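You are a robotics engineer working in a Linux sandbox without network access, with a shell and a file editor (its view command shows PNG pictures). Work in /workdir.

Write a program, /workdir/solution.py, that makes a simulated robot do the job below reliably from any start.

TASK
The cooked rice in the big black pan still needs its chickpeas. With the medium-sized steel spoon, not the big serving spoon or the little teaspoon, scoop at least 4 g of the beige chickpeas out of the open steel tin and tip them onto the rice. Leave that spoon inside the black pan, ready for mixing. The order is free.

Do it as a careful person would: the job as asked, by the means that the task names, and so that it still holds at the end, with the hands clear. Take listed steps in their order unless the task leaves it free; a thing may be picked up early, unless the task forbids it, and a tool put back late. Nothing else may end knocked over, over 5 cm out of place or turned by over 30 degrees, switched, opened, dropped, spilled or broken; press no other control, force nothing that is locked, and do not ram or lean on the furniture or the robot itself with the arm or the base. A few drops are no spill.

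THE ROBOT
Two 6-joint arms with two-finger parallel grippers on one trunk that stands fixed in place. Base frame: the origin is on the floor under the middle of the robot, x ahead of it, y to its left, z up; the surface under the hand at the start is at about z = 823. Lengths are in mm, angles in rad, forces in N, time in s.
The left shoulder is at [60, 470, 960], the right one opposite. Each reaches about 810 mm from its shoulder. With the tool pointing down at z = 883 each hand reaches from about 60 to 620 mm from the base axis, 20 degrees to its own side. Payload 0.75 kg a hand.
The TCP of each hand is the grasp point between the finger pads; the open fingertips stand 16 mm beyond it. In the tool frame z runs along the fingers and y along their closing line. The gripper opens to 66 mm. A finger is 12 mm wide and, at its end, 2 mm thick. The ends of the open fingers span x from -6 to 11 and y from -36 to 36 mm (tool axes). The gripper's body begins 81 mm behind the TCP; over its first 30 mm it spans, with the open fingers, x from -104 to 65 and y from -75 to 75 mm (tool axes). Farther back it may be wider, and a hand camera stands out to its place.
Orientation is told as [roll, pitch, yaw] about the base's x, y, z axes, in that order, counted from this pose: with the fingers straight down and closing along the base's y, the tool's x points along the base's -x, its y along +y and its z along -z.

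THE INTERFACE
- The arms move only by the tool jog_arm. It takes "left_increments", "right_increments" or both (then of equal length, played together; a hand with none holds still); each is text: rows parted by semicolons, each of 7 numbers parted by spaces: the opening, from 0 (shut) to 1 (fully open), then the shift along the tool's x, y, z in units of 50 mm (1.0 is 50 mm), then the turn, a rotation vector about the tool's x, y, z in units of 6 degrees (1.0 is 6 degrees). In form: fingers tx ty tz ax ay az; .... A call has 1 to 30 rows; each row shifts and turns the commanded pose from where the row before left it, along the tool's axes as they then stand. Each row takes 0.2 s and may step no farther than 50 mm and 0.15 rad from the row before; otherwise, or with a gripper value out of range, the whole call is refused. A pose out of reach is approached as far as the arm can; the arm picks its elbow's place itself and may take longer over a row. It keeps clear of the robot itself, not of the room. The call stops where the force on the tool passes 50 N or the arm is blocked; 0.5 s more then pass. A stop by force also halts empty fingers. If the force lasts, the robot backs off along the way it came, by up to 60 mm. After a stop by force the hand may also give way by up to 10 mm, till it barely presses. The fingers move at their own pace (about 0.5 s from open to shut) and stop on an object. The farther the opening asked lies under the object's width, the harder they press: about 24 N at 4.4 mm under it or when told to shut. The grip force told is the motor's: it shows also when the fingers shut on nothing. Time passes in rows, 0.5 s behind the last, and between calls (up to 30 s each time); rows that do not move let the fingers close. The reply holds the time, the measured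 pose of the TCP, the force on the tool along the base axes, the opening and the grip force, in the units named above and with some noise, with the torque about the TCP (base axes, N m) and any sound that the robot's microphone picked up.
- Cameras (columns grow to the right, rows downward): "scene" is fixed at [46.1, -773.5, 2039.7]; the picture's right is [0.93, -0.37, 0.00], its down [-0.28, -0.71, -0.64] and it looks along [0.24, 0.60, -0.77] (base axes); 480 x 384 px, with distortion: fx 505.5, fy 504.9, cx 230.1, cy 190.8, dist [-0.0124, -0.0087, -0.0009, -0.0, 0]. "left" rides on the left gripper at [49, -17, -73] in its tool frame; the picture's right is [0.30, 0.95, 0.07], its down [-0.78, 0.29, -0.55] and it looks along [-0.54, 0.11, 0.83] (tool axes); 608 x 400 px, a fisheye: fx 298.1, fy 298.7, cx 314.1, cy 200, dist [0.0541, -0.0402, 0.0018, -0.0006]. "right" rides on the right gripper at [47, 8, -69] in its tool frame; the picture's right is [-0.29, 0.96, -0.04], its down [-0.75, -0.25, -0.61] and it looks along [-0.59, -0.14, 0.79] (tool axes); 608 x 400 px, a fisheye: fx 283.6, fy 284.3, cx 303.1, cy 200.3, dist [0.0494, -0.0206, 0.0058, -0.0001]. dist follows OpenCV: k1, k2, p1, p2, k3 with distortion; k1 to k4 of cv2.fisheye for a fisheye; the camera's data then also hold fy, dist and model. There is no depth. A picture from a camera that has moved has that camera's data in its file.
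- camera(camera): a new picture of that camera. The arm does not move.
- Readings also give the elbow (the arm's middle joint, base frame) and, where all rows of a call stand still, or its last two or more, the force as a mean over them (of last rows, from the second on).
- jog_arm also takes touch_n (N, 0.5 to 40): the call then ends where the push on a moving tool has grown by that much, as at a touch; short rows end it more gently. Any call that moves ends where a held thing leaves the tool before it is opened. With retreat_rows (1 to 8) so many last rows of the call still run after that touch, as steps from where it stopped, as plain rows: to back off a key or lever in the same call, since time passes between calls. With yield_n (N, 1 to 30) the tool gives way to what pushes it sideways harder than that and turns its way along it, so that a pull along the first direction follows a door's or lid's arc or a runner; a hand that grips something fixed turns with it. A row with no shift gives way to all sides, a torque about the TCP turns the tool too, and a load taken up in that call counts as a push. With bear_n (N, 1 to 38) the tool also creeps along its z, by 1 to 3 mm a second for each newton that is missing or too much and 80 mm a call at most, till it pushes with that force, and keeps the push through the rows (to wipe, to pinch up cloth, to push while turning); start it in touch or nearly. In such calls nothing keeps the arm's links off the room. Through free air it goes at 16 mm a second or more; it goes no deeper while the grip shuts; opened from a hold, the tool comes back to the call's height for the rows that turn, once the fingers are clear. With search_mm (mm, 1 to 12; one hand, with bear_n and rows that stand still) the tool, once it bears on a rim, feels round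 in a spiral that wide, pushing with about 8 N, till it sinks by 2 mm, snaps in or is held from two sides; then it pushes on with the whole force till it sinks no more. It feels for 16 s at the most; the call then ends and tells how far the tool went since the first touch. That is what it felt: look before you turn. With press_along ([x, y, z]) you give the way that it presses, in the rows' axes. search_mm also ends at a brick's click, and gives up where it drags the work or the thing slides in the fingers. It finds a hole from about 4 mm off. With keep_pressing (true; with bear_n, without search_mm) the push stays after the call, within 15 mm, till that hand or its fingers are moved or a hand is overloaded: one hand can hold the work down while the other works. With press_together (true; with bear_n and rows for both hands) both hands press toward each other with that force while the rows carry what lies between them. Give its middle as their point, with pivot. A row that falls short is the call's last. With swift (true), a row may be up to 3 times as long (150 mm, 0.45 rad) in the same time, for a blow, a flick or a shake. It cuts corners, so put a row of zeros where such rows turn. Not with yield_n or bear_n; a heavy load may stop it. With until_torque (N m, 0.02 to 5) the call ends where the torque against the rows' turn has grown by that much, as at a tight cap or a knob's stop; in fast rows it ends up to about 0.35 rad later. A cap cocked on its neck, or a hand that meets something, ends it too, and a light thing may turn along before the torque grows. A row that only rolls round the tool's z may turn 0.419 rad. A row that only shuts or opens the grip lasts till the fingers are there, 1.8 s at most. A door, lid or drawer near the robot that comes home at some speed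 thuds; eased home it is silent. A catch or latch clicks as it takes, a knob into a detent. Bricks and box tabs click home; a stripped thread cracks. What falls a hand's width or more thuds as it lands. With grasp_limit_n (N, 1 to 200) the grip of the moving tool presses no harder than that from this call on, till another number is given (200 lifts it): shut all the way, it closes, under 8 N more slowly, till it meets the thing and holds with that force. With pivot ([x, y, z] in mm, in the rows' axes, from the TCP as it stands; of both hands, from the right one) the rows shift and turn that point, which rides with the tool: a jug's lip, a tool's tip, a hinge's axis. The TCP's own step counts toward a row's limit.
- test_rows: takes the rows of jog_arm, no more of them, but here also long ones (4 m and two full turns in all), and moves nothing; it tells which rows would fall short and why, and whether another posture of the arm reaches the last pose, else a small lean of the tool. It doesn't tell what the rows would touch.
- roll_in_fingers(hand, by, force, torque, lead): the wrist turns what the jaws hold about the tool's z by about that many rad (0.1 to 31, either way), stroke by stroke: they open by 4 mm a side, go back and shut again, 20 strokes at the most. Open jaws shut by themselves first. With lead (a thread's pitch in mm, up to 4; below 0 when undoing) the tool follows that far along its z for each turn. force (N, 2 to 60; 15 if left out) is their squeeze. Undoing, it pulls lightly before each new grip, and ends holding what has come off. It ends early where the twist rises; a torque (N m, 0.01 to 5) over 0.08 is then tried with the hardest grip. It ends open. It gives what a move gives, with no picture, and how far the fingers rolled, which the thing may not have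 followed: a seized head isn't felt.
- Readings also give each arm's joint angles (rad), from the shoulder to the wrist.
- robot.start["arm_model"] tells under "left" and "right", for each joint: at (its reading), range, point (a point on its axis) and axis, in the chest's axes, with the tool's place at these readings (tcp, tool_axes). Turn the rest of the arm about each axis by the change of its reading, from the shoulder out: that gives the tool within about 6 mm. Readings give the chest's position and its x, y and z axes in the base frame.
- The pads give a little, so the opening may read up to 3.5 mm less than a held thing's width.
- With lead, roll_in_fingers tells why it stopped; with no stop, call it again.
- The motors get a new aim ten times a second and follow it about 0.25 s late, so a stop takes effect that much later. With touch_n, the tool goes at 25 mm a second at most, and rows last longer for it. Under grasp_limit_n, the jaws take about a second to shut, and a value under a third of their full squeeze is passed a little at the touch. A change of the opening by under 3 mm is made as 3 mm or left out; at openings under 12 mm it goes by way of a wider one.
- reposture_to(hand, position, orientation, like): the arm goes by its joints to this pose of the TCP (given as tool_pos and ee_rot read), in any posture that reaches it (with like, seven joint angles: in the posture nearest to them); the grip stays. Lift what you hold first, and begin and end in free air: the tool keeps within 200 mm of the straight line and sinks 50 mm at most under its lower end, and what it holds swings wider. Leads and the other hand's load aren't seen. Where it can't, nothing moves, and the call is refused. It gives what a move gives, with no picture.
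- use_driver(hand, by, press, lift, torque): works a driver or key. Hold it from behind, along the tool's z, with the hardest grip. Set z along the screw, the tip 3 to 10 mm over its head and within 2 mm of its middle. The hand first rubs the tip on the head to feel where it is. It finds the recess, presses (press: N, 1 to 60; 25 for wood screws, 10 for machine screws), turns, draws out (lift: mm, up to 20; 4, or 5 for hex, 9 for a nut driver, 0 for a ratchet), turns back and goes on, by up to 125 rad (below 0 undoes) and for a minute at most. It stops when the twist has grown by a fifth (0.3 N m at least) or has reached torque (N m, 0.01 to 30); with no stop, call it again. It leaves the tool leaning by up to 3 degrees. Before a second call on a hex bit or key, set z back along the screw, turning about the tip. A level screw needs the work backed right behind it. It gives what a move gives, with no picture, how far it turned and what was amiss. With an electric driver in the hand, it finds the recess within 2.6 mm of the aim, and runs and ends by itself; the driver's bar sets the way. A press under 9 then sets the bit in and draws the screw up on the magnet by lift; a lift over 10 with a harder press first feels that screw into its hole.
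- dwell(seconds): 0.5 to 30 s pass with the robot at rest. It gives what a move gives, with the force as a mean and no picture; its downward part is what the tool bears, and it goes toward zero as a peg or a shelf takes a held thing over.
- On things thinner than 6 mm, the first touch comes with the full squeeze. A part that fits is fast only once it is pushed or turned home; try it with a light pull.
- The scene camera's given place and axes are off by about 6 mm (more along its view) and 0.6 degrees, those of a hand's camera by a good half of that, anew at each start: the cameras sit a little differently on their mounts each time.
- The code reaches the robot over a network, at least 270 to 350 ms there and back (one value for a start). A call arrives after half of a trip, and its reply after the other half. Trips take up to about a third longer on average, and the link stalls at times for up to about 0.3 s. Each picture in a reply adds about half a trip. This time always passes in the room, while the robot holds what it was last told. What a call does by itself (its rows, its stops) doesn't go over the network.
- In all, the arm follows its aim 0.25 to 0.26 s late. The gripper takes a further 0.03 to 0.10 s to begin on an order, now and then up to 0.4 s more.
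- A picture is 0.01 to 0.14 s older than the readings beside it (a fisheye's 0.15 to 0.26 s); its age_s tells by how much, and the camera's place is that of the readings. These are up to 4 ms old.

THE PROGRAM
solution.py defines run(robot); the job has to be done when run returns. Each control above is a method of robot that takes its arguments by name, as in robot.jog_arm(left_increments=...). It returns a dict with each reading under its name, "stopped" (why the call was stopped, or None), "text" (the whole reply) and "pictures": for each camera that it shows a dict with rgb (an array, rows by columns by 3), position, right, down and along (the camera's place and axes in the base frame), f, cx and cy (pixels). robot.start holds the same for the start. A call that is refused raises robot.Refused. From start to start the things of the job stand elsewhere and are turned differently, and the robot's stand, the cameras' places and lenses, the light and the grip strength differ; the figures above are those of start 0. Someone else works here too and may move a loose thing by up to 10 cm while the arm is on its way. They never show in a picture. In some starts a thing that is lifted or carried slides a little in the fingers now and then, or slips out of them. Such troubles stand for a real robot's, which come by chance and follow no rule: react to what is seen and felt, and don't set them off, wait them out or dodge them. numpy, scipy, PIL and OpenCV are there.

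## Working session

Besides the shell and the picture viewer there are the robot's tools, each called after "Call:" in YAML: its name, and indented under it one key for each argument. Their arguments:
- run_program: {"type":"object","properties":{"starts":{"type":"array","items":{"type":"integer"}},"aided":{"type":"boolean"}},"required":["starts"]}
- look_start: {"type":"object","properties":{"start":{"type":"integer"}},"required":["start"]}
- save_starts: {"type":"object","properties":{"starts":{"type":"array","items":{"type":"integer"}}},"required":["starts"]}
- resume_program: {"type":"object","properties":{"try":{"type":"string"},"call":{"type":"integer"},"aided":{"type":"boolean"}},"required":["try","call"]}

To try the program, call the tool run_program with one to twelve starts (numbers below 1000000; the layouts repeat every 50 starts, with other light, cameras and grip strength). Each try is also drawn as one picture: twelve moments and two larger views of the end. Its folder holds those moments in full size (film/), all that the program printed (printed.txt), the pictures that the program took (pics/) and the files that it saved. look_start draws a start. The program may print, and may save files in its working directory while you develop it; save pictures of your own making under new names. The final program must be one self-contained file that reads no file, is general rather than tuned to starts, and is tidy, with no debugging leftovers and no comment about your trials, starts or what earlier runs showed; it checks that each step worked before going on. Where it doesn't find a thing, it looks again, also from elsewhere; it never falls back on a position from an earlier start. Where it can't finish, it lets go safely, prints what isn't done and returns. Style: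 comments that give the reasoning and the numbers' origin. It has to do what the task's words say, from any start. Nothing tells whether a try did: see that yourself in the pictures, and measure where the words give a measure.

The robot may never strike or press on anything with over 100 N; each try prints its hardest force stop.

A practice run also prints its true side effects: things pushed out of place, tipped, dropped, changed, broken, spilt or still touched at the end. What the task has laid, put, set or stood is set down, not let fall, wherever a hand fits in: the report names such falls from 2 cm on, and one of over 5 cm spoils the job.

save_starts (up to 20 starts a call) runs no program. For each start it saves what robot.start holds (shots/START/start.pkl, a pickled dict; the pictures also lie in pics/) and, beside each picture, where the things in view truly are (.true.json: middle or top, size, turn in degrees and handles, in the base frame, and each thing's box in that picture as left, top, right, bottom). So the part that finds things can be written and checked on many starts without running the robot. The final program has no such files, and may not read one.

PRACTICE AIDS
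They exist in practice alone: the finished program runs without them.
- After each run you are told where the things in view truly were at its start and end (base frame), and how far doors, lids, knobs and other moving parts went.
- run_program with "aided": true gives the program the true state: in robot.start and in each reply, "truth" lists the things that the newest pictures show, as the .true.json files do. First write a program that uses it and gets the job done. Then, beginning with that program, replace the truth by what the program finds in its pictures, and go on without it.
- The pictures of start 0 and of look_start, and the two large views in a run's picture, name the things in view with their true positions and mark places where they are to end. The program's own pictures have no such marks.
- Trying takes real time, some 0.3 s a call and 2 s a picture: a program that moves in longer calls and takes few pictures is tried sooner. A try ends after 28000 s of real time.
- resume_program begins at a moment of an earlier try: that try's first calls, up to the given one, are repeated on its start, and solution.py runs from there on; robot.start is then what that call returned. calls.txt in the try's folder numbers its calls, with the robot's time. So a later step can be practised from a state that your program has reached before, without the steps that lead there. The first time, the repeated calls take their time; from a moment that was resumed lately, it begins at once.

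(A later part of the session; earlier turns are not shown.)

```bash
cd /workdir && wc -l src/* dev/* 2>/dev/null | tail -40 && cat src/a_head.py src/b_arm.py
```

```text
    94 dev/base0.py
    80 dev/base1.py
    43 dev/cal1.py
    56 dev/cal2.py
    17 dev/cal3.py
    25 dev/cal4.py
    59 dev/cal5.py
    26 dev/cal6.py
    45 dev/dry.py
    27 dev/e1.py
    28 dev/e2.py
    24 dev/e3.py
    20 dev/e4.py
    47 dev/e5.py
    24 dev/e6.py
    71 dev/e7.py
    10 dev/e8.py
     9 dev/e9.py
    20 dev/fit1.py
    11 dev/fr.py
    29 dev/fr2.py
    42 dev/fr3.py
    31 dev/gen_views.py
    13 dev/inhand.py
     3 dev/mk.sh
    13 dev/mont.py
    45 dev/off.py
    17 dev/rev.py
     3 dev/s.sh
    14 dev/sc.py
    13 dev/side.py
    10 dev/st.py
     3 dev/t.sh
    85 dev/wrap.py
    20 dev/x1.py
    17 dev/x2.py
    25 dev/x3.py
    21 dev/x4.py
    22 dev/x5.py
  2189 total
"""Scoop chickpeas from the tin onto the rice and leave the spoon in the pan.

The tin is narrow and deep, so the spoon has to be held like a pen, by the flat faces of its
handle. Off the counter it can only be taken by its edges. Hence the steps:
1. Both hands look round. The pictures tell the errors of the joint readings and where things are.
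2. The right hand picks the spoon up, lets the left hand hold it, and takes it anew by its faces.
3. It scoops and tips spoonfuls onto the rice till enough chickpeas are seen there.
4. The left hand, which is nearer to the pan, takes the spoon over and lays it on the rice.
Lengths are in mm and angles in rad.
"""
import itertools

import cv2
import numpy as np
from scipy import ndimage, optimize
from scipy.spatial import KDTree
from scipy.spatial.transform import Rotation

DEG = np.pi / 180
X, Y, Z = np.eye(3)


class Trouble(Exception):
    """A step did not work out; the text says what was seen or felt."""


# ---------------------------------------------------------------- geometry

class Pose:
    """A place with its axes (the columns). pose @ b carries a pose or points b out of its frame."""

    def __init__(self, at=(0, 0, 0), axes=np.eye(3)):
        self.at, self.axes = np.array(at, float), axes
        self.x, self.y, self.z = axes.T

    def __matmul__(self, other):
        if isinstance(other, Pose):
            return Pose(self @ other.at, self.axes @ other.axes)
        return self.at + other @ self.axes.T

    @property
    def inverse(self):
        return Pose(-self.at @ self.axes, self.axes.T)

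    def turn_to(self, other):
        """Rotation vector, in this pose's axes, that leads to the other's axes."""
        return Rotation.from_matrix(self.axes.T @ other.axes).as_rotvec()

    def toward(self, other, share):
        return Pose(self.at + (other.at - self.at) * share, self.axes) @ turn(self.turn_to(other) * share)


def shift(vector):
    return Pose(vector)


def turn(vector):
    return Pose(axes=Rotation.from_rotvec(vector).as_matrix())


def pointing(along, closing):
    """A hand with its fingers pointing along one direction and closing along another."""
    return Pose(axes=np.array([np.cross(closing, along), closing, along]).T)


def heading(azimuth):
    return np.stack([np.cos(azimuth), np.sin(azimuth), 0 * azimuth], -1)


def azimuth_of(v):
    return np.arctan2(v[1], v[0])


def norm(v):
    return np.linalg.norm(v, axis=-1)


def grid(half_x, half_y, step):
    """A 2-D array of points round the origin in the plane z = 0; x grows along the first index."""
    x, y = np.meshgrid(*(step * np.arange(-(h // step), h // step + 1) for h in (half_x, half_y)), indexing="ij")
    return np.stack([x, y, 0.0 * x], -1)


DOWN = pointing(-Z, Y)  # the hand at roll = pitch = yaw = 0


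# -------------------------------------------------------------------- arms

# Link lengths, the upper arm's built-in bend and the joint ranges, from robot.start["arm_model"].
UPPER_ARM, FOREARM, HAND, BEND = 305.9, 300.0, 199.8, 0.1959
JOINT_RANGE = np.array([[-3.05, 3.05], [-1.81, 1.22], [0.04, 3.10], [-3.05, 3.05], [-1.83, 2.19], [-3.05, 3.05]])
WRIST_TO_TOOL = pointing(X, Y)
# By how much each joint sags from its command, and trails it from friction: a constant part (rad)
# and a part for each mm of lever that the arm's weight has on it. Both are fitted to the readings.
SAG = np.array([[0, 3.4, 5.6, 0, 0, 0], [0, 0.0305, 0, 0.052, 0.030, 0]]) / 1000
FRICTION = np.array([[3.5, 9.5, 8, 4, 4, 4.5], [0, 0.0144, 0, 0, 0.014, 0]]) / 1000
FULL_OPENING = 66.0
# Corners of the shut finger on the +y side, in tool axes: a wedge that ends 16 mm beyond the TCP.
FINGER = np.array([[-3, 0, 16], [9, 0, 16], [9, 3, 16], [-30, 6, -55], [30, 6, -55], [-30, 28, -55], [30, 28, -55]])
FINGERTIP = np.array([3.0, 0, 16])
# The hand as boxes in tool axes, each by two opposite corners.
HAND_BOXES = [((-8, -20, -10), (10, 20, 10)), ((-20, -32, -33), (20, 32, -32)),  # half-open fingers
              ((-28, -42, -68), (28, 42, -55)), ((-25, -76, -98), (20, 76, -68)),  # their roots and their rail
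              ((35, -35, -100), (68, 35, -58)), ((-115, -30, -138), (-30, 30, -90)),  # camera and motor
              ((-32, -32, -235), (32, 32, -98))]  # wrist
HAND_POINTS = np.array([point for low, high in HAND_BOXES for point in itertools.product(
    *(np.linspace(a, b, int((b - a) / 22) + 2) for a, b in zip(low, high)))])
PALM_POINTS = HAND_POINTS[HAND_POINTS[:, 2] < -50]  # without the fingers, which are meant to come close


class Arm:
    """One arm, steered in joint space.

    Each joint reads off by a constant angle, and the arm's foot and camera sit a little off their
    given places; calibrate() finds all that. Each joint also sags, and sticks until its command is
    some way ahead of it, so it is commanded ahead by that much for the way it is turning.
    """

    def __init__(self, rig, side):
        self.rig, self.side = rig, side
        self.shoulder = np.array([60.0, 470.0 if side == "left" else -470.0, 960.0])
        self.set_errors(np.zeros(17))
        self.width = self.opening
        self.hold = None  # the tool's pose in the spoon's frame, while this hand has the spoon
        self.aim = None  # the joint angles of the robot's commanded pose, while that is known
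        self.way = np.zeros(6)  # how each joint turned last: 1 up, -1 down

    def set_errors(self, errors):
        """Six joint offsets, the camera's shift and turn (tool axes), the foot's shift and two tilts."""
        self.offset, self.mount = errors[:6], errors[6:12]
        self.stand = shift(self.shoulder + errors[12:15]) @ turn([*errors[15:], 0]) @ shift(-self.shoulder)

    @property
    def opening(self):
        return self.rig.reading[self.side + "_opening"]

    @property
    def read_joints(self):
        """The six moving joints; the third reading is a dummy, and the left arm counts mirrored."""
        q = np.delete(self.rig.reading[self.side + "_joint angles"], 2)
        return q * [-1, 1, 1, -1, 1, -1] if self.side == "left" else q

    @property
    def joints(self):
        return self.read_joints + self.offset

    @property
    def pose(self):
        return self.forward(self.joints)

    @property
    def spoon(self):
        """Where the spoon that this hand holds is."""
        return self.pose @ self.hold.inverse

    @property
    def other(self):
        return self.rig.left if self is self.rig.right else self.rig.right

    def forward(self, q):
        return self.stand @ self.nominal(q)

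    def nominal(self, q):
        """The tool's pose at these joint angles as the robot itself reckons it."""
        upper, fore = q[1] + BEND, q[1] + q[2]
        wrist = (heading(q[0]) * (UPPER_ARM * np.sin(upper) + FOREARM * np.sin(fore))
                 + Z * (UPPER_ARM * np.cos(upper) + FOREARM * np.cos(fore)))
        axes = Rotation.from_euler("ZY", [q[0], fore - np.pi / 2]) * Rotation.from_euler("XYX", q[3:])
        return Pose(self.shoulder + wrist, axes.as_matrix()) @ WRIST_TO_TOOL @ shift(HAND * Z)

    def solve(self, pose):
        """Joint angles for a pose (elbow up, wrist bent as at the start), or None if out of reach."""
        pose = self.stand.inverse @ pose
        wrist = pose.at - HAND * pose.z - self.shoulder
        d = norm(wrist)
        if not 100 < d < UPPER_ARM + FOREARM - 4:
            return None
        upper = np.arccos(wrist[2] / d) - np.arccos((UPPER_ARM**2 + d**2 - FOREARM**2) / (2 * UPPER_ARM * d))
        fore = upper + np.pi - np.arccos((UPPER_ARM**2 + FOREARM**2 - d**2) / (2 * UPPER_ARM * FOREARM))
        forearm = Rotation.from_euler("ZY", [azimuth_of(wrist), fore - np.pi / 2]).as_matrix()
        m = forearm.T @ pose.axes @ WRIST_TO_TOOL.axes.T
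        q = np.array([azimuth_of(wrist), upper - BEND, fore - upper + BEND, np.arctan2(m[1, 0], -m[2, 0]),
                      np.arccos(np.clip(m[0, 0], -1, 1)), np.arctan2(m[0, 1], m[0, 2])])
        return q if self.allows(q) else None

    def allows(self, q):
        """0.05 rad is left for commanding ahead; a straighter elbow or wrist would jerk or whirl round."""
        read = q - self.offset
        inside = np.all(read > JOINT_RANGE[:, 0] + 0.05) and np.all(read < JOINT_RANGE[:, 1] - 0.05)
        return inside and q[2] > BEND + 0.23 and min(q[4], read[4]) > 0.2

    def at_ease(self, *poses):
        """Whether the poses can be reached with some centimetres and degrees to spare."""
        return all(q is not None and q[2] > 0.7 and q[4] > 0.35 and np.all(abs(q) < JOINT_RANGE[:, 1] - 0.15)
                   for q in map(self.solve, poses))

    def plan(self, poses, start=None):
        """Joint path along straight lines through the poses, or None if a part is out of reach."""
        if start is None:
            path = [self.solve(poses[0])]
        else:
            path, poses = [start], [self.forward(start), *poses]
        for a, b in zip(poses, poses[1:]):
            n = int(max(norm(b.at - a.at) / 15, norm(a.turn_to(b)) / 0.06)) + 1
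            path += [self.solve(a.toward(b, (i + 1) / n)) for i in range(n)]
        if any(q is None for q in path) or np.abs(np.diff(path, axis=0)).max(initial=0) > 0.6:
            return None

    def _sag_and_friction(self, q):
        levers = -optimize.approx_fprime(q, lambda q: UPPER_ARM * np.cos(q[1] + BEND) + self.nominal(q).at[2], 1e-5)
        return SAG[0] + SAG[1] * levers, FRICTION[0] + FRICTION[1] * abs(levers)

    def _anchor(self):
        """Rows count from the commanded pose, which no reading tells; so set it, to where the arm is."""
        self.aim, self.way = self.read_joints, np.zeros(6)
        aim = self.aim - self._sag_and_friction(self.joints)[0]
        pose = self.nominal(aim)
        try:
            self.rig.reading = self.rig.robot.reposture_to(
                hand=self.side, position=pose.at.tolist(), like=list(self.rig.reading[self.side + "_joint angles"]),
                orientation=Rotation.from_matrix((pose @ DOWN.inverse).axes).as_euler("xyz").tolist())
            self.aim = aim
        except self.rig.robot.Refused:
            pass  # the readings are within about a centimetre of the command

    def _send(self, aims):
        """Command these joint angles in turn, by jog_arm rows within its 50 mm and 0.15 rad."""
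        poses, rows = [self.nominal(q) for q in (self.aim, *aims)], []
        for a, b in zip(poses, poses[1:]):
            step, spin = b.at - a.at, a.turn_to(b)
            n = int(max(norm(step) / 49, norm(spin) / 0.148)) + 1
            rows += [(min(self.width / FULL_OPENING, 1), *(step @ a.toward(b, i / n).axes / n / 50),
                      *(spin / n / (6 * DEG))) for i in range(n)]
        self.aim = aims[-1]
        for i in range(0, len(rows), 30):
            text = ";".join(" ".join(f"{value:.6f}" for value in row) for row in rows[i:i + 30])
            reply = self.rig.reading = self.rig.robot.jog_arm(**{self.side + "_increments": text})
            if reply["stopped"] or "out of reach" in reply["text"]:
                self.rig.left.aim = self.rig.right.aim = None
                if "left the tool" in str(reply["stopped"]):
                    self.hold = None
                raise Trouble(f"the {self.side} arm stopped: {reply['stopped'] or 'out of reach'}")

    def _play(self, path):
        """One row for each joint vector of the path, commanded ahead of sag and friction."""
        if self.aim is None:
            self._anchor()
        reached, aims = self.joints, []
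        for q in path:
            # A joint is not reversed for less than 3 mrad (1.5 mm at the tool).
            going = ((q - reached) * self.way > 0) | (abs(q - reached) > 0.003)
            self.way, reached = np.where(going, np.sign(q - reached), self.way), np.where(going, q, reached)
            sag, friction = self._sag_and_friction(q)
            aims.append(reached - self.offset - sag + self.way * friction)
        self._send(aims)

    def follow(self, path, speed=150.0, spin=0.6):
        """Run a joint path at about speed (mm/s) and spin (rad/s), easing in and out of each call."""
        poses = [self.forward(q) for q in path]
        rows = np.cumsum([0] + [max(norm(b.at - a.at) / speed, norm(a.turn_to(b)) / spin) / 0.2 + 1e-6
                                for a, b in zip(poses, poses[1:])])
        calls = int(rows[-1] / 25) + 1
        n = int(rows[-1] / calls) + 4
        pace = np.minimum(np.minimum(np.arange(n), np.arange(n)[::-1]) + 0.5, 3)
        for call in range(calls):
            at = (call + np.cumsum(pace) / pace.sum()) * rows[-1] / calls
            self._play(np.array([np.interp(at, rows, column) for column in path.T]).T)

    def move(self, *poses, within=np.inf, **pace):
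        """Go straight through the poses; correct the last up to four times till it is within so many mm."""
        path = self.plan(poses, self.joints)
        if path is None:
            raise Trouble(f"a move of the {self.side} arm is out of reach")
        self.follow(path, **pace)
        for _ in range(4):
            if norm(self.pose.at - poses[-1].at) <= within:
                break
            # A joint that reverses has to cross its friction first; nine tenths keeps it from overshooting.
            short = path[-1] - self.joints
            way = np.where(abs(short) > 0.0025, np.sign(short), self.way)
            step = short * (short * way > 0) + 0.9 * (way - self.way) * self._sag_and_friction(path[-1])[1]
            self.way = way
            self._send([self.aim + step] * 2)

    def body(self, q, points=None):
        """Points on the forearm and the hand; by default also on the spoon, if the hand has it."""
        if points is None:
            points = HAND_POINTS if self.hold is None else np.vstack([HAND_POINTS, self.hold.inverse @ OUTLINE])
        pose = self.forward(q)
        elbow = self.shoulder + UPPER_ARM * (heading(q[0]) * np.sin(q[1] + BEND) + Z * np.cos(q[1] + BEND))
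        forearm = np.linspace(elbow, pose @ (-HAND * Z), 12)[:, None] + 35 * np.array([X, -X, Y, -Y, Z, -Z])
        return np.vstack([pose @ points, *forearm])

    def swing(self, pose):
        """Go to a pose by turning all joints evenly, which never winds up the wrist.

        Where that would pass within 30 mm of something, ever wider random detours are tried.
        """
        goal = self.solve(pose)
        if goal is None:
            raise Trouble(f"a pose of the {self.side} arm is out of reach")
        other = KDTree(self.other.body(self.other.joints))
        count = int(np.abs(goal - self.joints).max() / 0.06) + 8
        random = np.random.default_rng(0)

        def room(q):
            body = self.body(q)
            return min(30, self.rig.clearance(body), other.query(body, distance_upper_bound=30)[0].min())

        needed = min(room(self.joints), room(goal)) - 3
        for size in np.linspace(0, 0.4, 200):
            detour = size * (random.normal(size=6) * [0.7, 0.7, 0.5, 1.5, 1, 2] - [0, 0.4, 0.4, 0, 0, 0])  # mostly up
            path = np.linspace(self.joints, goal, count) + np.outer(np.sin(np.linspace(0, np.pi, count)), detour)
            if all((size == 0 or self.allows(q)) and room(q) >= needed for q in path[1:]):
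                return self.follow(path, *((200, 0.68) if self.hold is None else (110, 0.45)))
        raise Trouble(f"the {self.side} arm has no free way")

    def park(self):
        """Wait in front of the arm's own shoulder, out of the other arm's way."""
        self.swing(shift([230, self.shoulder[1], 1120]) @ DOWN)

    def grip(self, width):
        """Open to a width in mm, or shut with 0; gives the opening that results."""
        if self.aim is None:
            self._anchor()
        self.width = width
        self._send([self.aim])
        return self.opening

    def look(self):
        return Picture(self.rig.robot.camera(camera=self.side)["pictures"][self.side], self)


class Rig:
    """The robot with its newest readings, and what it has to keep clear of."""

    def __init__(self, robot):
        self.robot = robot
        self.reading = robot.start
        self.left, self.right = Arm(self, "left"), Arm(self, "right")
        self.obstacles = {}  # upright tubes by name: the middle of the top, the inner and the outer radius

    def clearance(self, points):
        """About how far the nearest of the points is from the nearest obstacle; below 0 if inside."""
        least = np.inf
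        for top, inner, outer in self.obstacles.values():
            out = norm((points - top)[:, :2])
            least = min(least, np.max([inner - out, out - outer, points[:, 2] - top[2]], axis=0).min())
        return least
```

```bash
cd /workdir && sed -n 1,330p src/f_job.py
```

```text
# ------------------------------------------------------------------ the job

def attitude(azimuth, pitch=0, roll=0):
    """Axes from angles in degrees; with a positive pitch, x points downward."""
    return Pose(axes=Rotation.from_euler("ZYX", [azimuth, pitch, roll], degrees=True).as_matrix())


def hold_at(x, hand, depth):
    """The tool's pose in the spoon's frame, with the fingertips depth mm past the spoon's point x."""
    return shift(on_spoon(x)) @ hand @ shift(depth * Z - FINGERTIP)


def backed(pose, distance):
    return pose @ shift(-distance * Z)


def raised(pose, height):
    return shift(height * Z) @ pose


# Grips on the spoon. Two that follow each other lie 30 mm or more apart, as a finger is 12 mm wide.
# It is picked up by its waist, which stands highest and out of which the squeeze cannot drive it.
WAIST = 22
# The left hand takes it by its faces, where the handle rises by 10 degrees. That hand comes in 20
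# degrees from below, to clear the right hand's rail, and its squeeze then rolls the spoon square.
SLANT_HOLD, FLAT_HOLD = (hold_at(-16, attitude(0, -10, roll) @ attitude(-10) @ pointing(-Y, Z), 7) for roll in (-20, 0))
PEN_HOLD = hold_at(-46, attitude(0, -4) @ pointing(X, -Z), 0)  # 140 mm stick out, for a tin 100 mm deep
EDGE_HOLD = hold_at(-16, attitude(180) @ DOWN, 9)  # from above, so that it can be laid down flat
# Attitudes of the spoon that suit both wrists when it changes hands, the best first.
FLAT_MEETINGS = [(azimuth, 10, roll) for roll in (45, 25) for azimuth in (0, -15, 15)]
EDGE_MEETINGS = [(azimuth, pitch) for pitch in (20, 35) for azimuth in (40, 55, 25, 70, 10)]

# Ways of the spoon's tip: mm ahead of and over a point, then its pitch and its roll in degrees.
# In the tin they count from the middle of its foot. The spoon goes in steeply, sweeps across the
# bottom to the far wall, and climbs that wall, so that the chickpeas cannot roll off, while it levels
# out as far as the near rim lets the handle. It leaves the wall under the rim: what falls, falls back.
HOVER = [(0, 150, 50), (0, 125, 60)]
ENTER = [(0, 112, 72), (-3, 45, 72)]
DIG = [(0, 28, 70), (8, 16, 66), (24, 15, 57), (38, 19, 50), (40, 32, 45), (40, 51, 36), (40, 76, 20),
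       (38, 85, 14), (27, 90, 12), (24, 100, 6), (20, 125, -2)]
LEAVE = [(10, 165, -6), (0, 200, -6)]
CARRY = (0, 190, -6)  # over the rice; the hand hangs 115 mm lower than the tip and still clears the tin
# How far short of the pan's middle to pour, and the last tilt. A far pan is out of reach for a steep
# spoon, which is then emptied over its side. The rice reaches 120 mm from the middle.
POURS = [(15, (52,)), (40, (52,)), (60, (52,)), (60, (45, 40)), (75, (38, 60))]
ENOUGH = 5.5  # grams: the 4 g asked for, and a margin as they are only estimated
SCOOPS, ATTEMPTS = 4, 8  # at the most


class Job:
    def __init__(self, robot):
        self.rig = Rig(robot)
        self.arms = self.left, self.right = self.rig.left, self.rig.right
        self.counter = None  # its height
        self.tin = self.pan = self.rice = None  # the middles of their tops
        self.free_place = None  # where the spoon was taken off the counter
        self.grams, self.scoops = 0.0, 0

    # Looking

    def look_round(self, attempt):
        """Pictures from above, from a little elsewhere at each attempt; the first also calibrate."""
        aside = shift(10 * attempt * heading(2.4 * attempt))
        pictures = []
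        for arm in self.arms:
            arm.other.park()
            arm.width = FULL_OPENING
            for view in SLANTED_VIEWS[arm.side] * (self.counter is None) + PLAN_VIEWS[arm.side]:
                if arm.solve(aside @ view_pose(*view)) is not None:
                    arm.swing(aside @ view_pose(*view))
                    pictures.append(arm.look())
        if self.counter is None and not calibrate(self.arms, pictures):
            raise Trouble("the pictures of the two hands do not fit together")
        return [picture for picture in pictures if picture.tool.z[2] < -0.8]

    def survey(self, pictures):
        """Find the counter, about 820 mm high, and on it the tin, the pan and the tumblers beside the tin."""
        self.counter = 820 + find_level(pictures, grid(120, 200, 2) + [460, -250, 820], range(-25, 26))
        level = self.counter * Z
        self.rig.obstacles = {"counter": (level + 15 * Z, 0, 2000)}  # with the cutlery on it
        self.note_tin(find_tin(pictures, level + [430, -100, TIN_HEIGHT], (250, 330)))
        pan = find_pan(pictures, level + [470, 200, PAN_HEIGHT], (220, 300))
        self.note_pan(pan, find_level(pictures, grid(60, 60, 1.5) + pan, range(-70, -20)) * Z)
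        for number, top in enumerate(find_tumblers(pictures, level + [490, -200, TUMBLER_HEIGHT], (230, 320))):
            if norm(top - self.tin) > 60:
                self.rig.obstacles[f"tumbler {number}"] = (top, 0, TUMBLER_RADIUS)
        note('counter', self.counter, 'tin', self.tin, 'rice', self.rice, self.rice[2] - self.counter, [v[0] for k, v in self.rig.obstacles.items() if 'tum' in k])

    def note_tin(self, top):
        self.tin = top
        self.rig.obstacles["tin"] = (top, 0, TIN_RADIUS)

    def note_pan(self, top, down_to_rice):
        """Its two handles stand 25 mm over and 35 mm outside the rim; they are taken to be all round."""
        self.pan, self.rice = top, top + down_to_rice
        self.rig.obstacles.update(rice=(self.rice, 0, PAN_RADIUS), wall=(top, PAN_RADIUS - 15, PAN_RADIUS),
                                  handles=(top + 25 * Z, PAN_RADIUS, PAN_RADIUS + 35))

    def watch(self, target, distance):
        """Have a point so far from the left camera, 22 degrees off the fingers' line, where they hide nothing."""
        eye = np.array([50, 0, -70]) + distance * (turn(-22 * DEG * Y) @ Z)
        self.left.width = FULL_OPENING
        for lean in range(10, 61, 5):
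            pose = view_pose(*target, azimuth_of(target - self.left.shoulder) / DEG, lean) @ shift(-eye)
            if self.left.solve(pose) is not None:
                return self.left.swing(pose)
        raise Trouble("the left hand cannot look into the pan")

    def review_hold(self, arm, marker):
        """See from the other hand how the spoon has slid and swung between the flat of the fingers."""
        seen, contrast, share = fit_spoon([arm.other.look()], marker, arm.spoon, (4, 8, 0, 0, 0, 4))
        note('review', (arm.spoon.inverse @ seen).at, arm.spoon.turn_to(seen) / DEG, round(contrast, 2), round(share, 2))
        if contrast > 0.55:
            arm.hold = seen.inverse @ arm.pose

    # Taking, passing on and laying down the spoon

    def fetch_spoon(self, pictures):
        """Take the spoon from the counter or, if it slipped out there, from the pan."""
        # The outline fits the two other spoons by 0.6 at the most; in the pan only its handle shows.
        for arm, y in ((self.right, -260), (self.left, 200)):
            spoon = find_spoon([p for p in pictures if p.arm is arm], brightness, [440, y, self.counter], 300, 0.64)
            if spoon:
                self.free_place = spoon
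                return self.pick_up(spoon, brightness, 0.45)
        spoon = find_spoon([p for p in pictures if p.arm is self.left], sleekness, self.rice, 110, 0.35)
        if not spoon:
            raise Trouble("the spoon is not in view")
        self.pick_up(spoon, sleekness, 0.2)

    def choose_hold(self, spoon):
        """An arm and its grip on the lying spoon, leaning no more than the things nearby call for."""
        options = []
        for arm, yaw, pitch, roll in itertools.product(self.arms, (180, 0), range(-40, 41, 10), range(-20, 21, 10)):
            hold = hold_at(WAIST, attitude(0, pitch, roll) @ attitude(yaw) @ DOWN, 11.5)
            way = [backed(spoon @ hold, distance) for distance in (130, 80, 40, 0)]
            if all(arm.solve(pose) is not None for pose in way):
                room = min(*(self.rig.clearance(pose @ PALM_POINTS) for pose in way),
                           *(self.rig.clearance(pose @ hold.inverse @ OUTLINE) + 8 for pose in way[:3]))
                # A roll twists the spoon in the grip. At yaw 0, the fingers hide the bowl from the camera.
                cost = abs(pitch) + 2 * abs(roll) + 12 * (yaw == 0) + 8 * max(0, 14 - room)
                options.append((cost + 0.1 * norm(spoon.at - arm.shoulder), arm, hold))
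        if not options:
            raise Trouble("the spoon lies out of reach")
        return min(options, key=lambda option: option[0])[1:]

    def pick_up(self, spoon, marker, least):
        """Go down to the spoon, look on the way and once more before the fingers shut, and lift it."""
        arm, hold = self.choose_hold(spoon)
        note('hold', arm.side, Rotation.from_matrix((hold @ DOWN.inverse).axes).as_euler('YXZ', True))
        arm.swing(backed(spoon @ hold, 130))
        for height, arm.width in ((50, 40), (0, 28), (0, 28)):
            if norm(backed(spoon @ hold, height).at - arm.pose.at) > 3:
                arm.move(backed(spoon @ hold, height), within=2 + height / 10, speed=70 + height)
                seen, contrast, share = fit_spoon([arm.look()], marker, spoon, (3, 3, 0, 0, 0, 1.5))
                note('close', (spoon.inverse @ seen).at, spoon.turn_to(seen) / DEG, round(contrast, 2), round(share, 2))
                if contrast < least or norm(seen.at - spoon.at) > 12:
                    raise Trouble("the spoon is no longer where it was")
                spoon = seen
        self.shut_on_spoon(arm, hold)
        arm.move(backed(spoon @ hold, 130), speed=80)
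        if arm.opening < 2.4:  # the handle reads 3 mm or more across its edges and 2 mm at most across its faces
            raise Trouble("the spoon has rolled in the fingers")

    def shut_on_spoon(self, arm, hold):
        if arm.grip(0) < 0.6:
            raise Trouble(f"the {arm.side} fingers shut on nothing")
        arm.hold = hold

    def let_go(self, arm, width):
        arm.hold = None
        arm.grip(width)
        arm.move(backed(arm.pose, 80), speed=100)

    def offer(self, giver, place, attitudes, grips):
        """Hold the spoon near a place so that the arms can come and go for these further grips."""
        def fits(spoon):
            return all(arm.at_ease(pose) and self.rig.clearance(arm.body(arm.solve(pose), PALM_POINTS)) > 20
                       for arm, hold in [(giver, giver.hold), *grips]
                       for pose in (spoon @ hold, backed(spoon @ hold, 85)))

        # Nearer to the robot counts double, as a spoon that slips out there may miss the counter.
        options = [(norm(aside) + max(0, -aside[0]) + 10 * rank, shift(place + aside) @ attitude(*angles))
                   for aside in grid(240, 240, 30).reshape(-1, 3) for rank, angles in enumerate(attitudes)]
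        for cost, spoon in sorted(options, key=lambda option: option[0]):
            if fits(spoon):
                note('meeting', spoon.at - place, Rotation.from_matrix(spoon.axes).as_euler('ZYX', True), round(cost))
                return giver.swing(spoon @ giver.hold)
        raise Trouble("the hands cannot meet")

    def take_over(self, taker, hold, marker=None):
        """Take the spoon from the other hand; with a marker, after a look from over its bowl."""
        giver = taker.other
        taker.width = 44
        if marker:
            taker.swing(backed(giver.spoon @ shift(25 * X) @ hold, 80))
            self.review_hold(giver, marker)
        else:
            taker.swing(backed(giver.spoon @ hold, 80))
        taker.move(backed(giver.spoon @ hold, 40), giver.spoon @ hold, within=1.8, speed=80)
        self.shut_on_spoon(taker, hold)
        self.let_go(giver, 44)

    def take_like_a_pen(self):
        left, right = self.arms
        if right.hold:
            self.offer(right, [self.pan[0], -140, self.counter + 205], FLAT_MEETINGS,
                       [(left, SLANT_HOLD), (right, SLANT_HOLD @ FLAT_HOLD.inverse @ PEN_HOLD)])
            self.take_over(left, SLANT_HOLD)
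            left.hold = FLAT_HOLD
            self.review_hold(left, brightness)
        else:
            self.offer(left, self.rice + 120 * Z, EDGE_MEETINGS, [(right, PEN_HOLD)])
        self.take_over(right, PEN_HOLD)

    def pass_to_left(self):
        self.offer(self.right, self.rice + 120 * Z, EDGE_MEETINGS,
                   [(self.left, EDGE_HOLD), (self.left, shift(25 * X) @ EDGE_HOLD)])
        self.take_over(self.left, EDGE_HOLD, sleekness)

    def set_down(self, arm, place):
        """Lay the spoon at about that pose, as level as the grip allows, and only then let go."""
        toward = heading(azimuth_of(arm.shoulder - place.at))
        tilts = [(0, 0), (20, 0), (35, 0), (45, 0), (0, -40), (0, -60)]
        for tilt, yaw, nearer in itertools.product(tilts, (0, 30, -30, 60, -60, 120, -120, 180), (0, 20, 40)):
            spoon = shift(nearer * toward) @ place @ attitude(yaw, *tilt)
            spoon = raised(spoon, place.at[2] - (spoon @ OUTLINE)[:, 2].min())
            rest = spoon @ arm.hold
            if (arm.plan([backed(rest, 90), raised(rest, -3)]) is not None
                    and self.rig.clearance(np.vstack([rest @ PALM_POINTS, raised(spoon, 25) @ OUTLINE])) > 3):
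                note('rest', tilt, yaw, nearer)
                arm.swing(backed(rest, 70))
                arm.move(backed(rest, 12), speed=80)
                arm.move(raised(rest, -1), speed=25)
                return self.let_go(arm, 28)
        raise Trouble("there is no way to lay the spoon down")

    # Scooping and pouring

    def spoon_way(self, frame, stations):
        """Poses of the right hand that put the spoon's tip at the stations, counted from the frame."""
        return [frame @ shift([ahead, 0, height]) @ attitude(0, *tilt) @ shift(-TIP) @ self.right.hold
                for ahead, height, *tilt in stations]

    def choose_frame(self, foot, stations):
        """A frame at the foot, turned so that the wrist stays bent and the hand clear; or None."""
        for offset in (-25, -15, -35, 20, 30, -45, -8, 0):
            frame = shift(foot) @ turn((azimuth_of(foot - self.right.shoulder) + offset * DEG) * Z)
            way = self.spoon_way(frame, stations)
            path = self.right.plan(way)
            if path is not None and path[:, 4].min() > 0.3 and all(self.rig.clearance(p @ HAND_POINTS) > 5 for p in way):
                note('way', foot, offset, stations[3])
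                return frame

    def scoop(self):
        right = self.right
        for _ in range(3):  # the tin may have been moved
            frame = self.choose_frame(self.tin - TIN_HEIGHT * Z, HOVER + ENTER + DIG + LEAVE)
            if not frame:
                raise Trouble("the tin is out of reach")
            above, hover = self.spoon_way(frame, HOVER)
            if norm(hover.at - right.pose.at) < 12:
                break
            right.swing(above)
            right.move(hover)
            old = self.tin  # dev
            self.note_tin(find_tin([right.look()], self.tin, (120, 120)))
            note('tin seen', self.tin - old)
        right.move(*self.spoon_way(frame, ENTER), speed=60)
        note('tin again', [t - self.tin for t in find_rounds([right.look()], tan_parts, (30, TIN_RADIUS, 54), self.tin, (120, 120), 1.5, 0.45)])
        right.move(*self.spoon_way(frame, DIG), speed=28, spin=0.2)
        right.move(*self.spoon_way(frame, LEAVE), speed=50, spin=0.2)
        self.scoops += 1

    def pouring_way(self):
        toward = heading(azimuth_of(self.rice - self.right.shoulder))
        for short, tilt in POURS:
            stations = [CARRY, (0, 130, 8), (0, 60, 25), (0, 35, 38), (0, 35, *tilt), (0, 80, 35), (-110, 100, 35)]
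            frame = self.choose_frame(self.rice - short * toward, stations)
            if frame:
                return self.spoon_way(frame, stations)
        raise Trouble("the pan is out of reach")

    def pour(self):
        """Carry the spoonful over the pan, tip it out close over the rice, and draw the spoon back."""
        right = self.right
        over = self.pouring_way()[0]
        right.move(raised(right.pose, over.at[2] - right.pose.at[2]), over, speed=80, spin=0.3)
        old = self.pan  # dev
        self.note_pan(find_pan([self.left.look()], self.pan, (120, 120)), self.rice - self.pan)
        note('pan seen', self.pan - old)
        way = self.pouring_way()
        right.move(*way[:-2], speed=60, spin=0.4)
        right.move(*way[-2:], speed=100, spin=0.4)

    # The whole of it

    def attempt(self, number):
        """Do what is left of the job, beginning with empty hands."""
        pictures = self.look_round(number)
        self.survey(pictures)
        self.fetch_spoon(pictures)
        while self.right.hold or (self.grams < ENOUGH and self.scoops < SCOOPS):
            self.take_like_a_pen()
            self.watch(self.rice, 380)
            if self.grams < ENOUGH:
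                self.scoop()
                self.pour()
                self.grams = weigh_chickpeas(self.left.look(), self.rice)
                print(f"About {self.grams:.1f} g of chickpeas are on the rice.")
            self.pass_to_left()
        self.set_down(self.left, shift(self.rice) @ turn(azimuth_of(self.left.spoon.x) * Z))
        self.right.park()
        self.watch(self.rice, 300)
        if not find_spoon([self.left.look()], sleekness, self.rice, 80, 0.3):
            raise Trouble("the spoon does not show in the pan")

    def free_hands(self):
        """After trouble: the empty hands back out, then the spoon is laid down, and both arms wait aside."""
        for arm in sorted(self.arms, key=lambda arm: arm.hold is not None):
            clear = raised(arm.pose, max(0, self.counter + 290 - arm.pose.at[2])) if arm.hold else backed(arm.pose, 80)
            if not arm.hold:
                arm.grip(max(arm.width, 28))
            if arm.plan([clear], arm.joints) is not None:
                arm.move(clear, speed=80)
            if arm.hold:
                self.set_down(arm, self.free_place if arm is self.right else shift(self.rice))
            arm.park()
```

```bash
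cd /workdir && sed -n 331,700p src/f_job.py
```

```text
def run(robot):
    job = Job(robot)
    laid = False
    for number in range(ATTEMPTS + 1):
        try:
            if number:
                job.free_hands()
            if number < ATTEMPTS:
                job.attempt(number)
                laid = True
                break
        except Trouble as trouble:
            print(f"Trouble: {trouble}.")
    if job.grams < 4:
        print("Not done: 4 g of chickpeas have not been seen on the rice.")
    print("The spoon lies in the pan." if laid else "Not done: the spoon has not been laid in the pan.")
```

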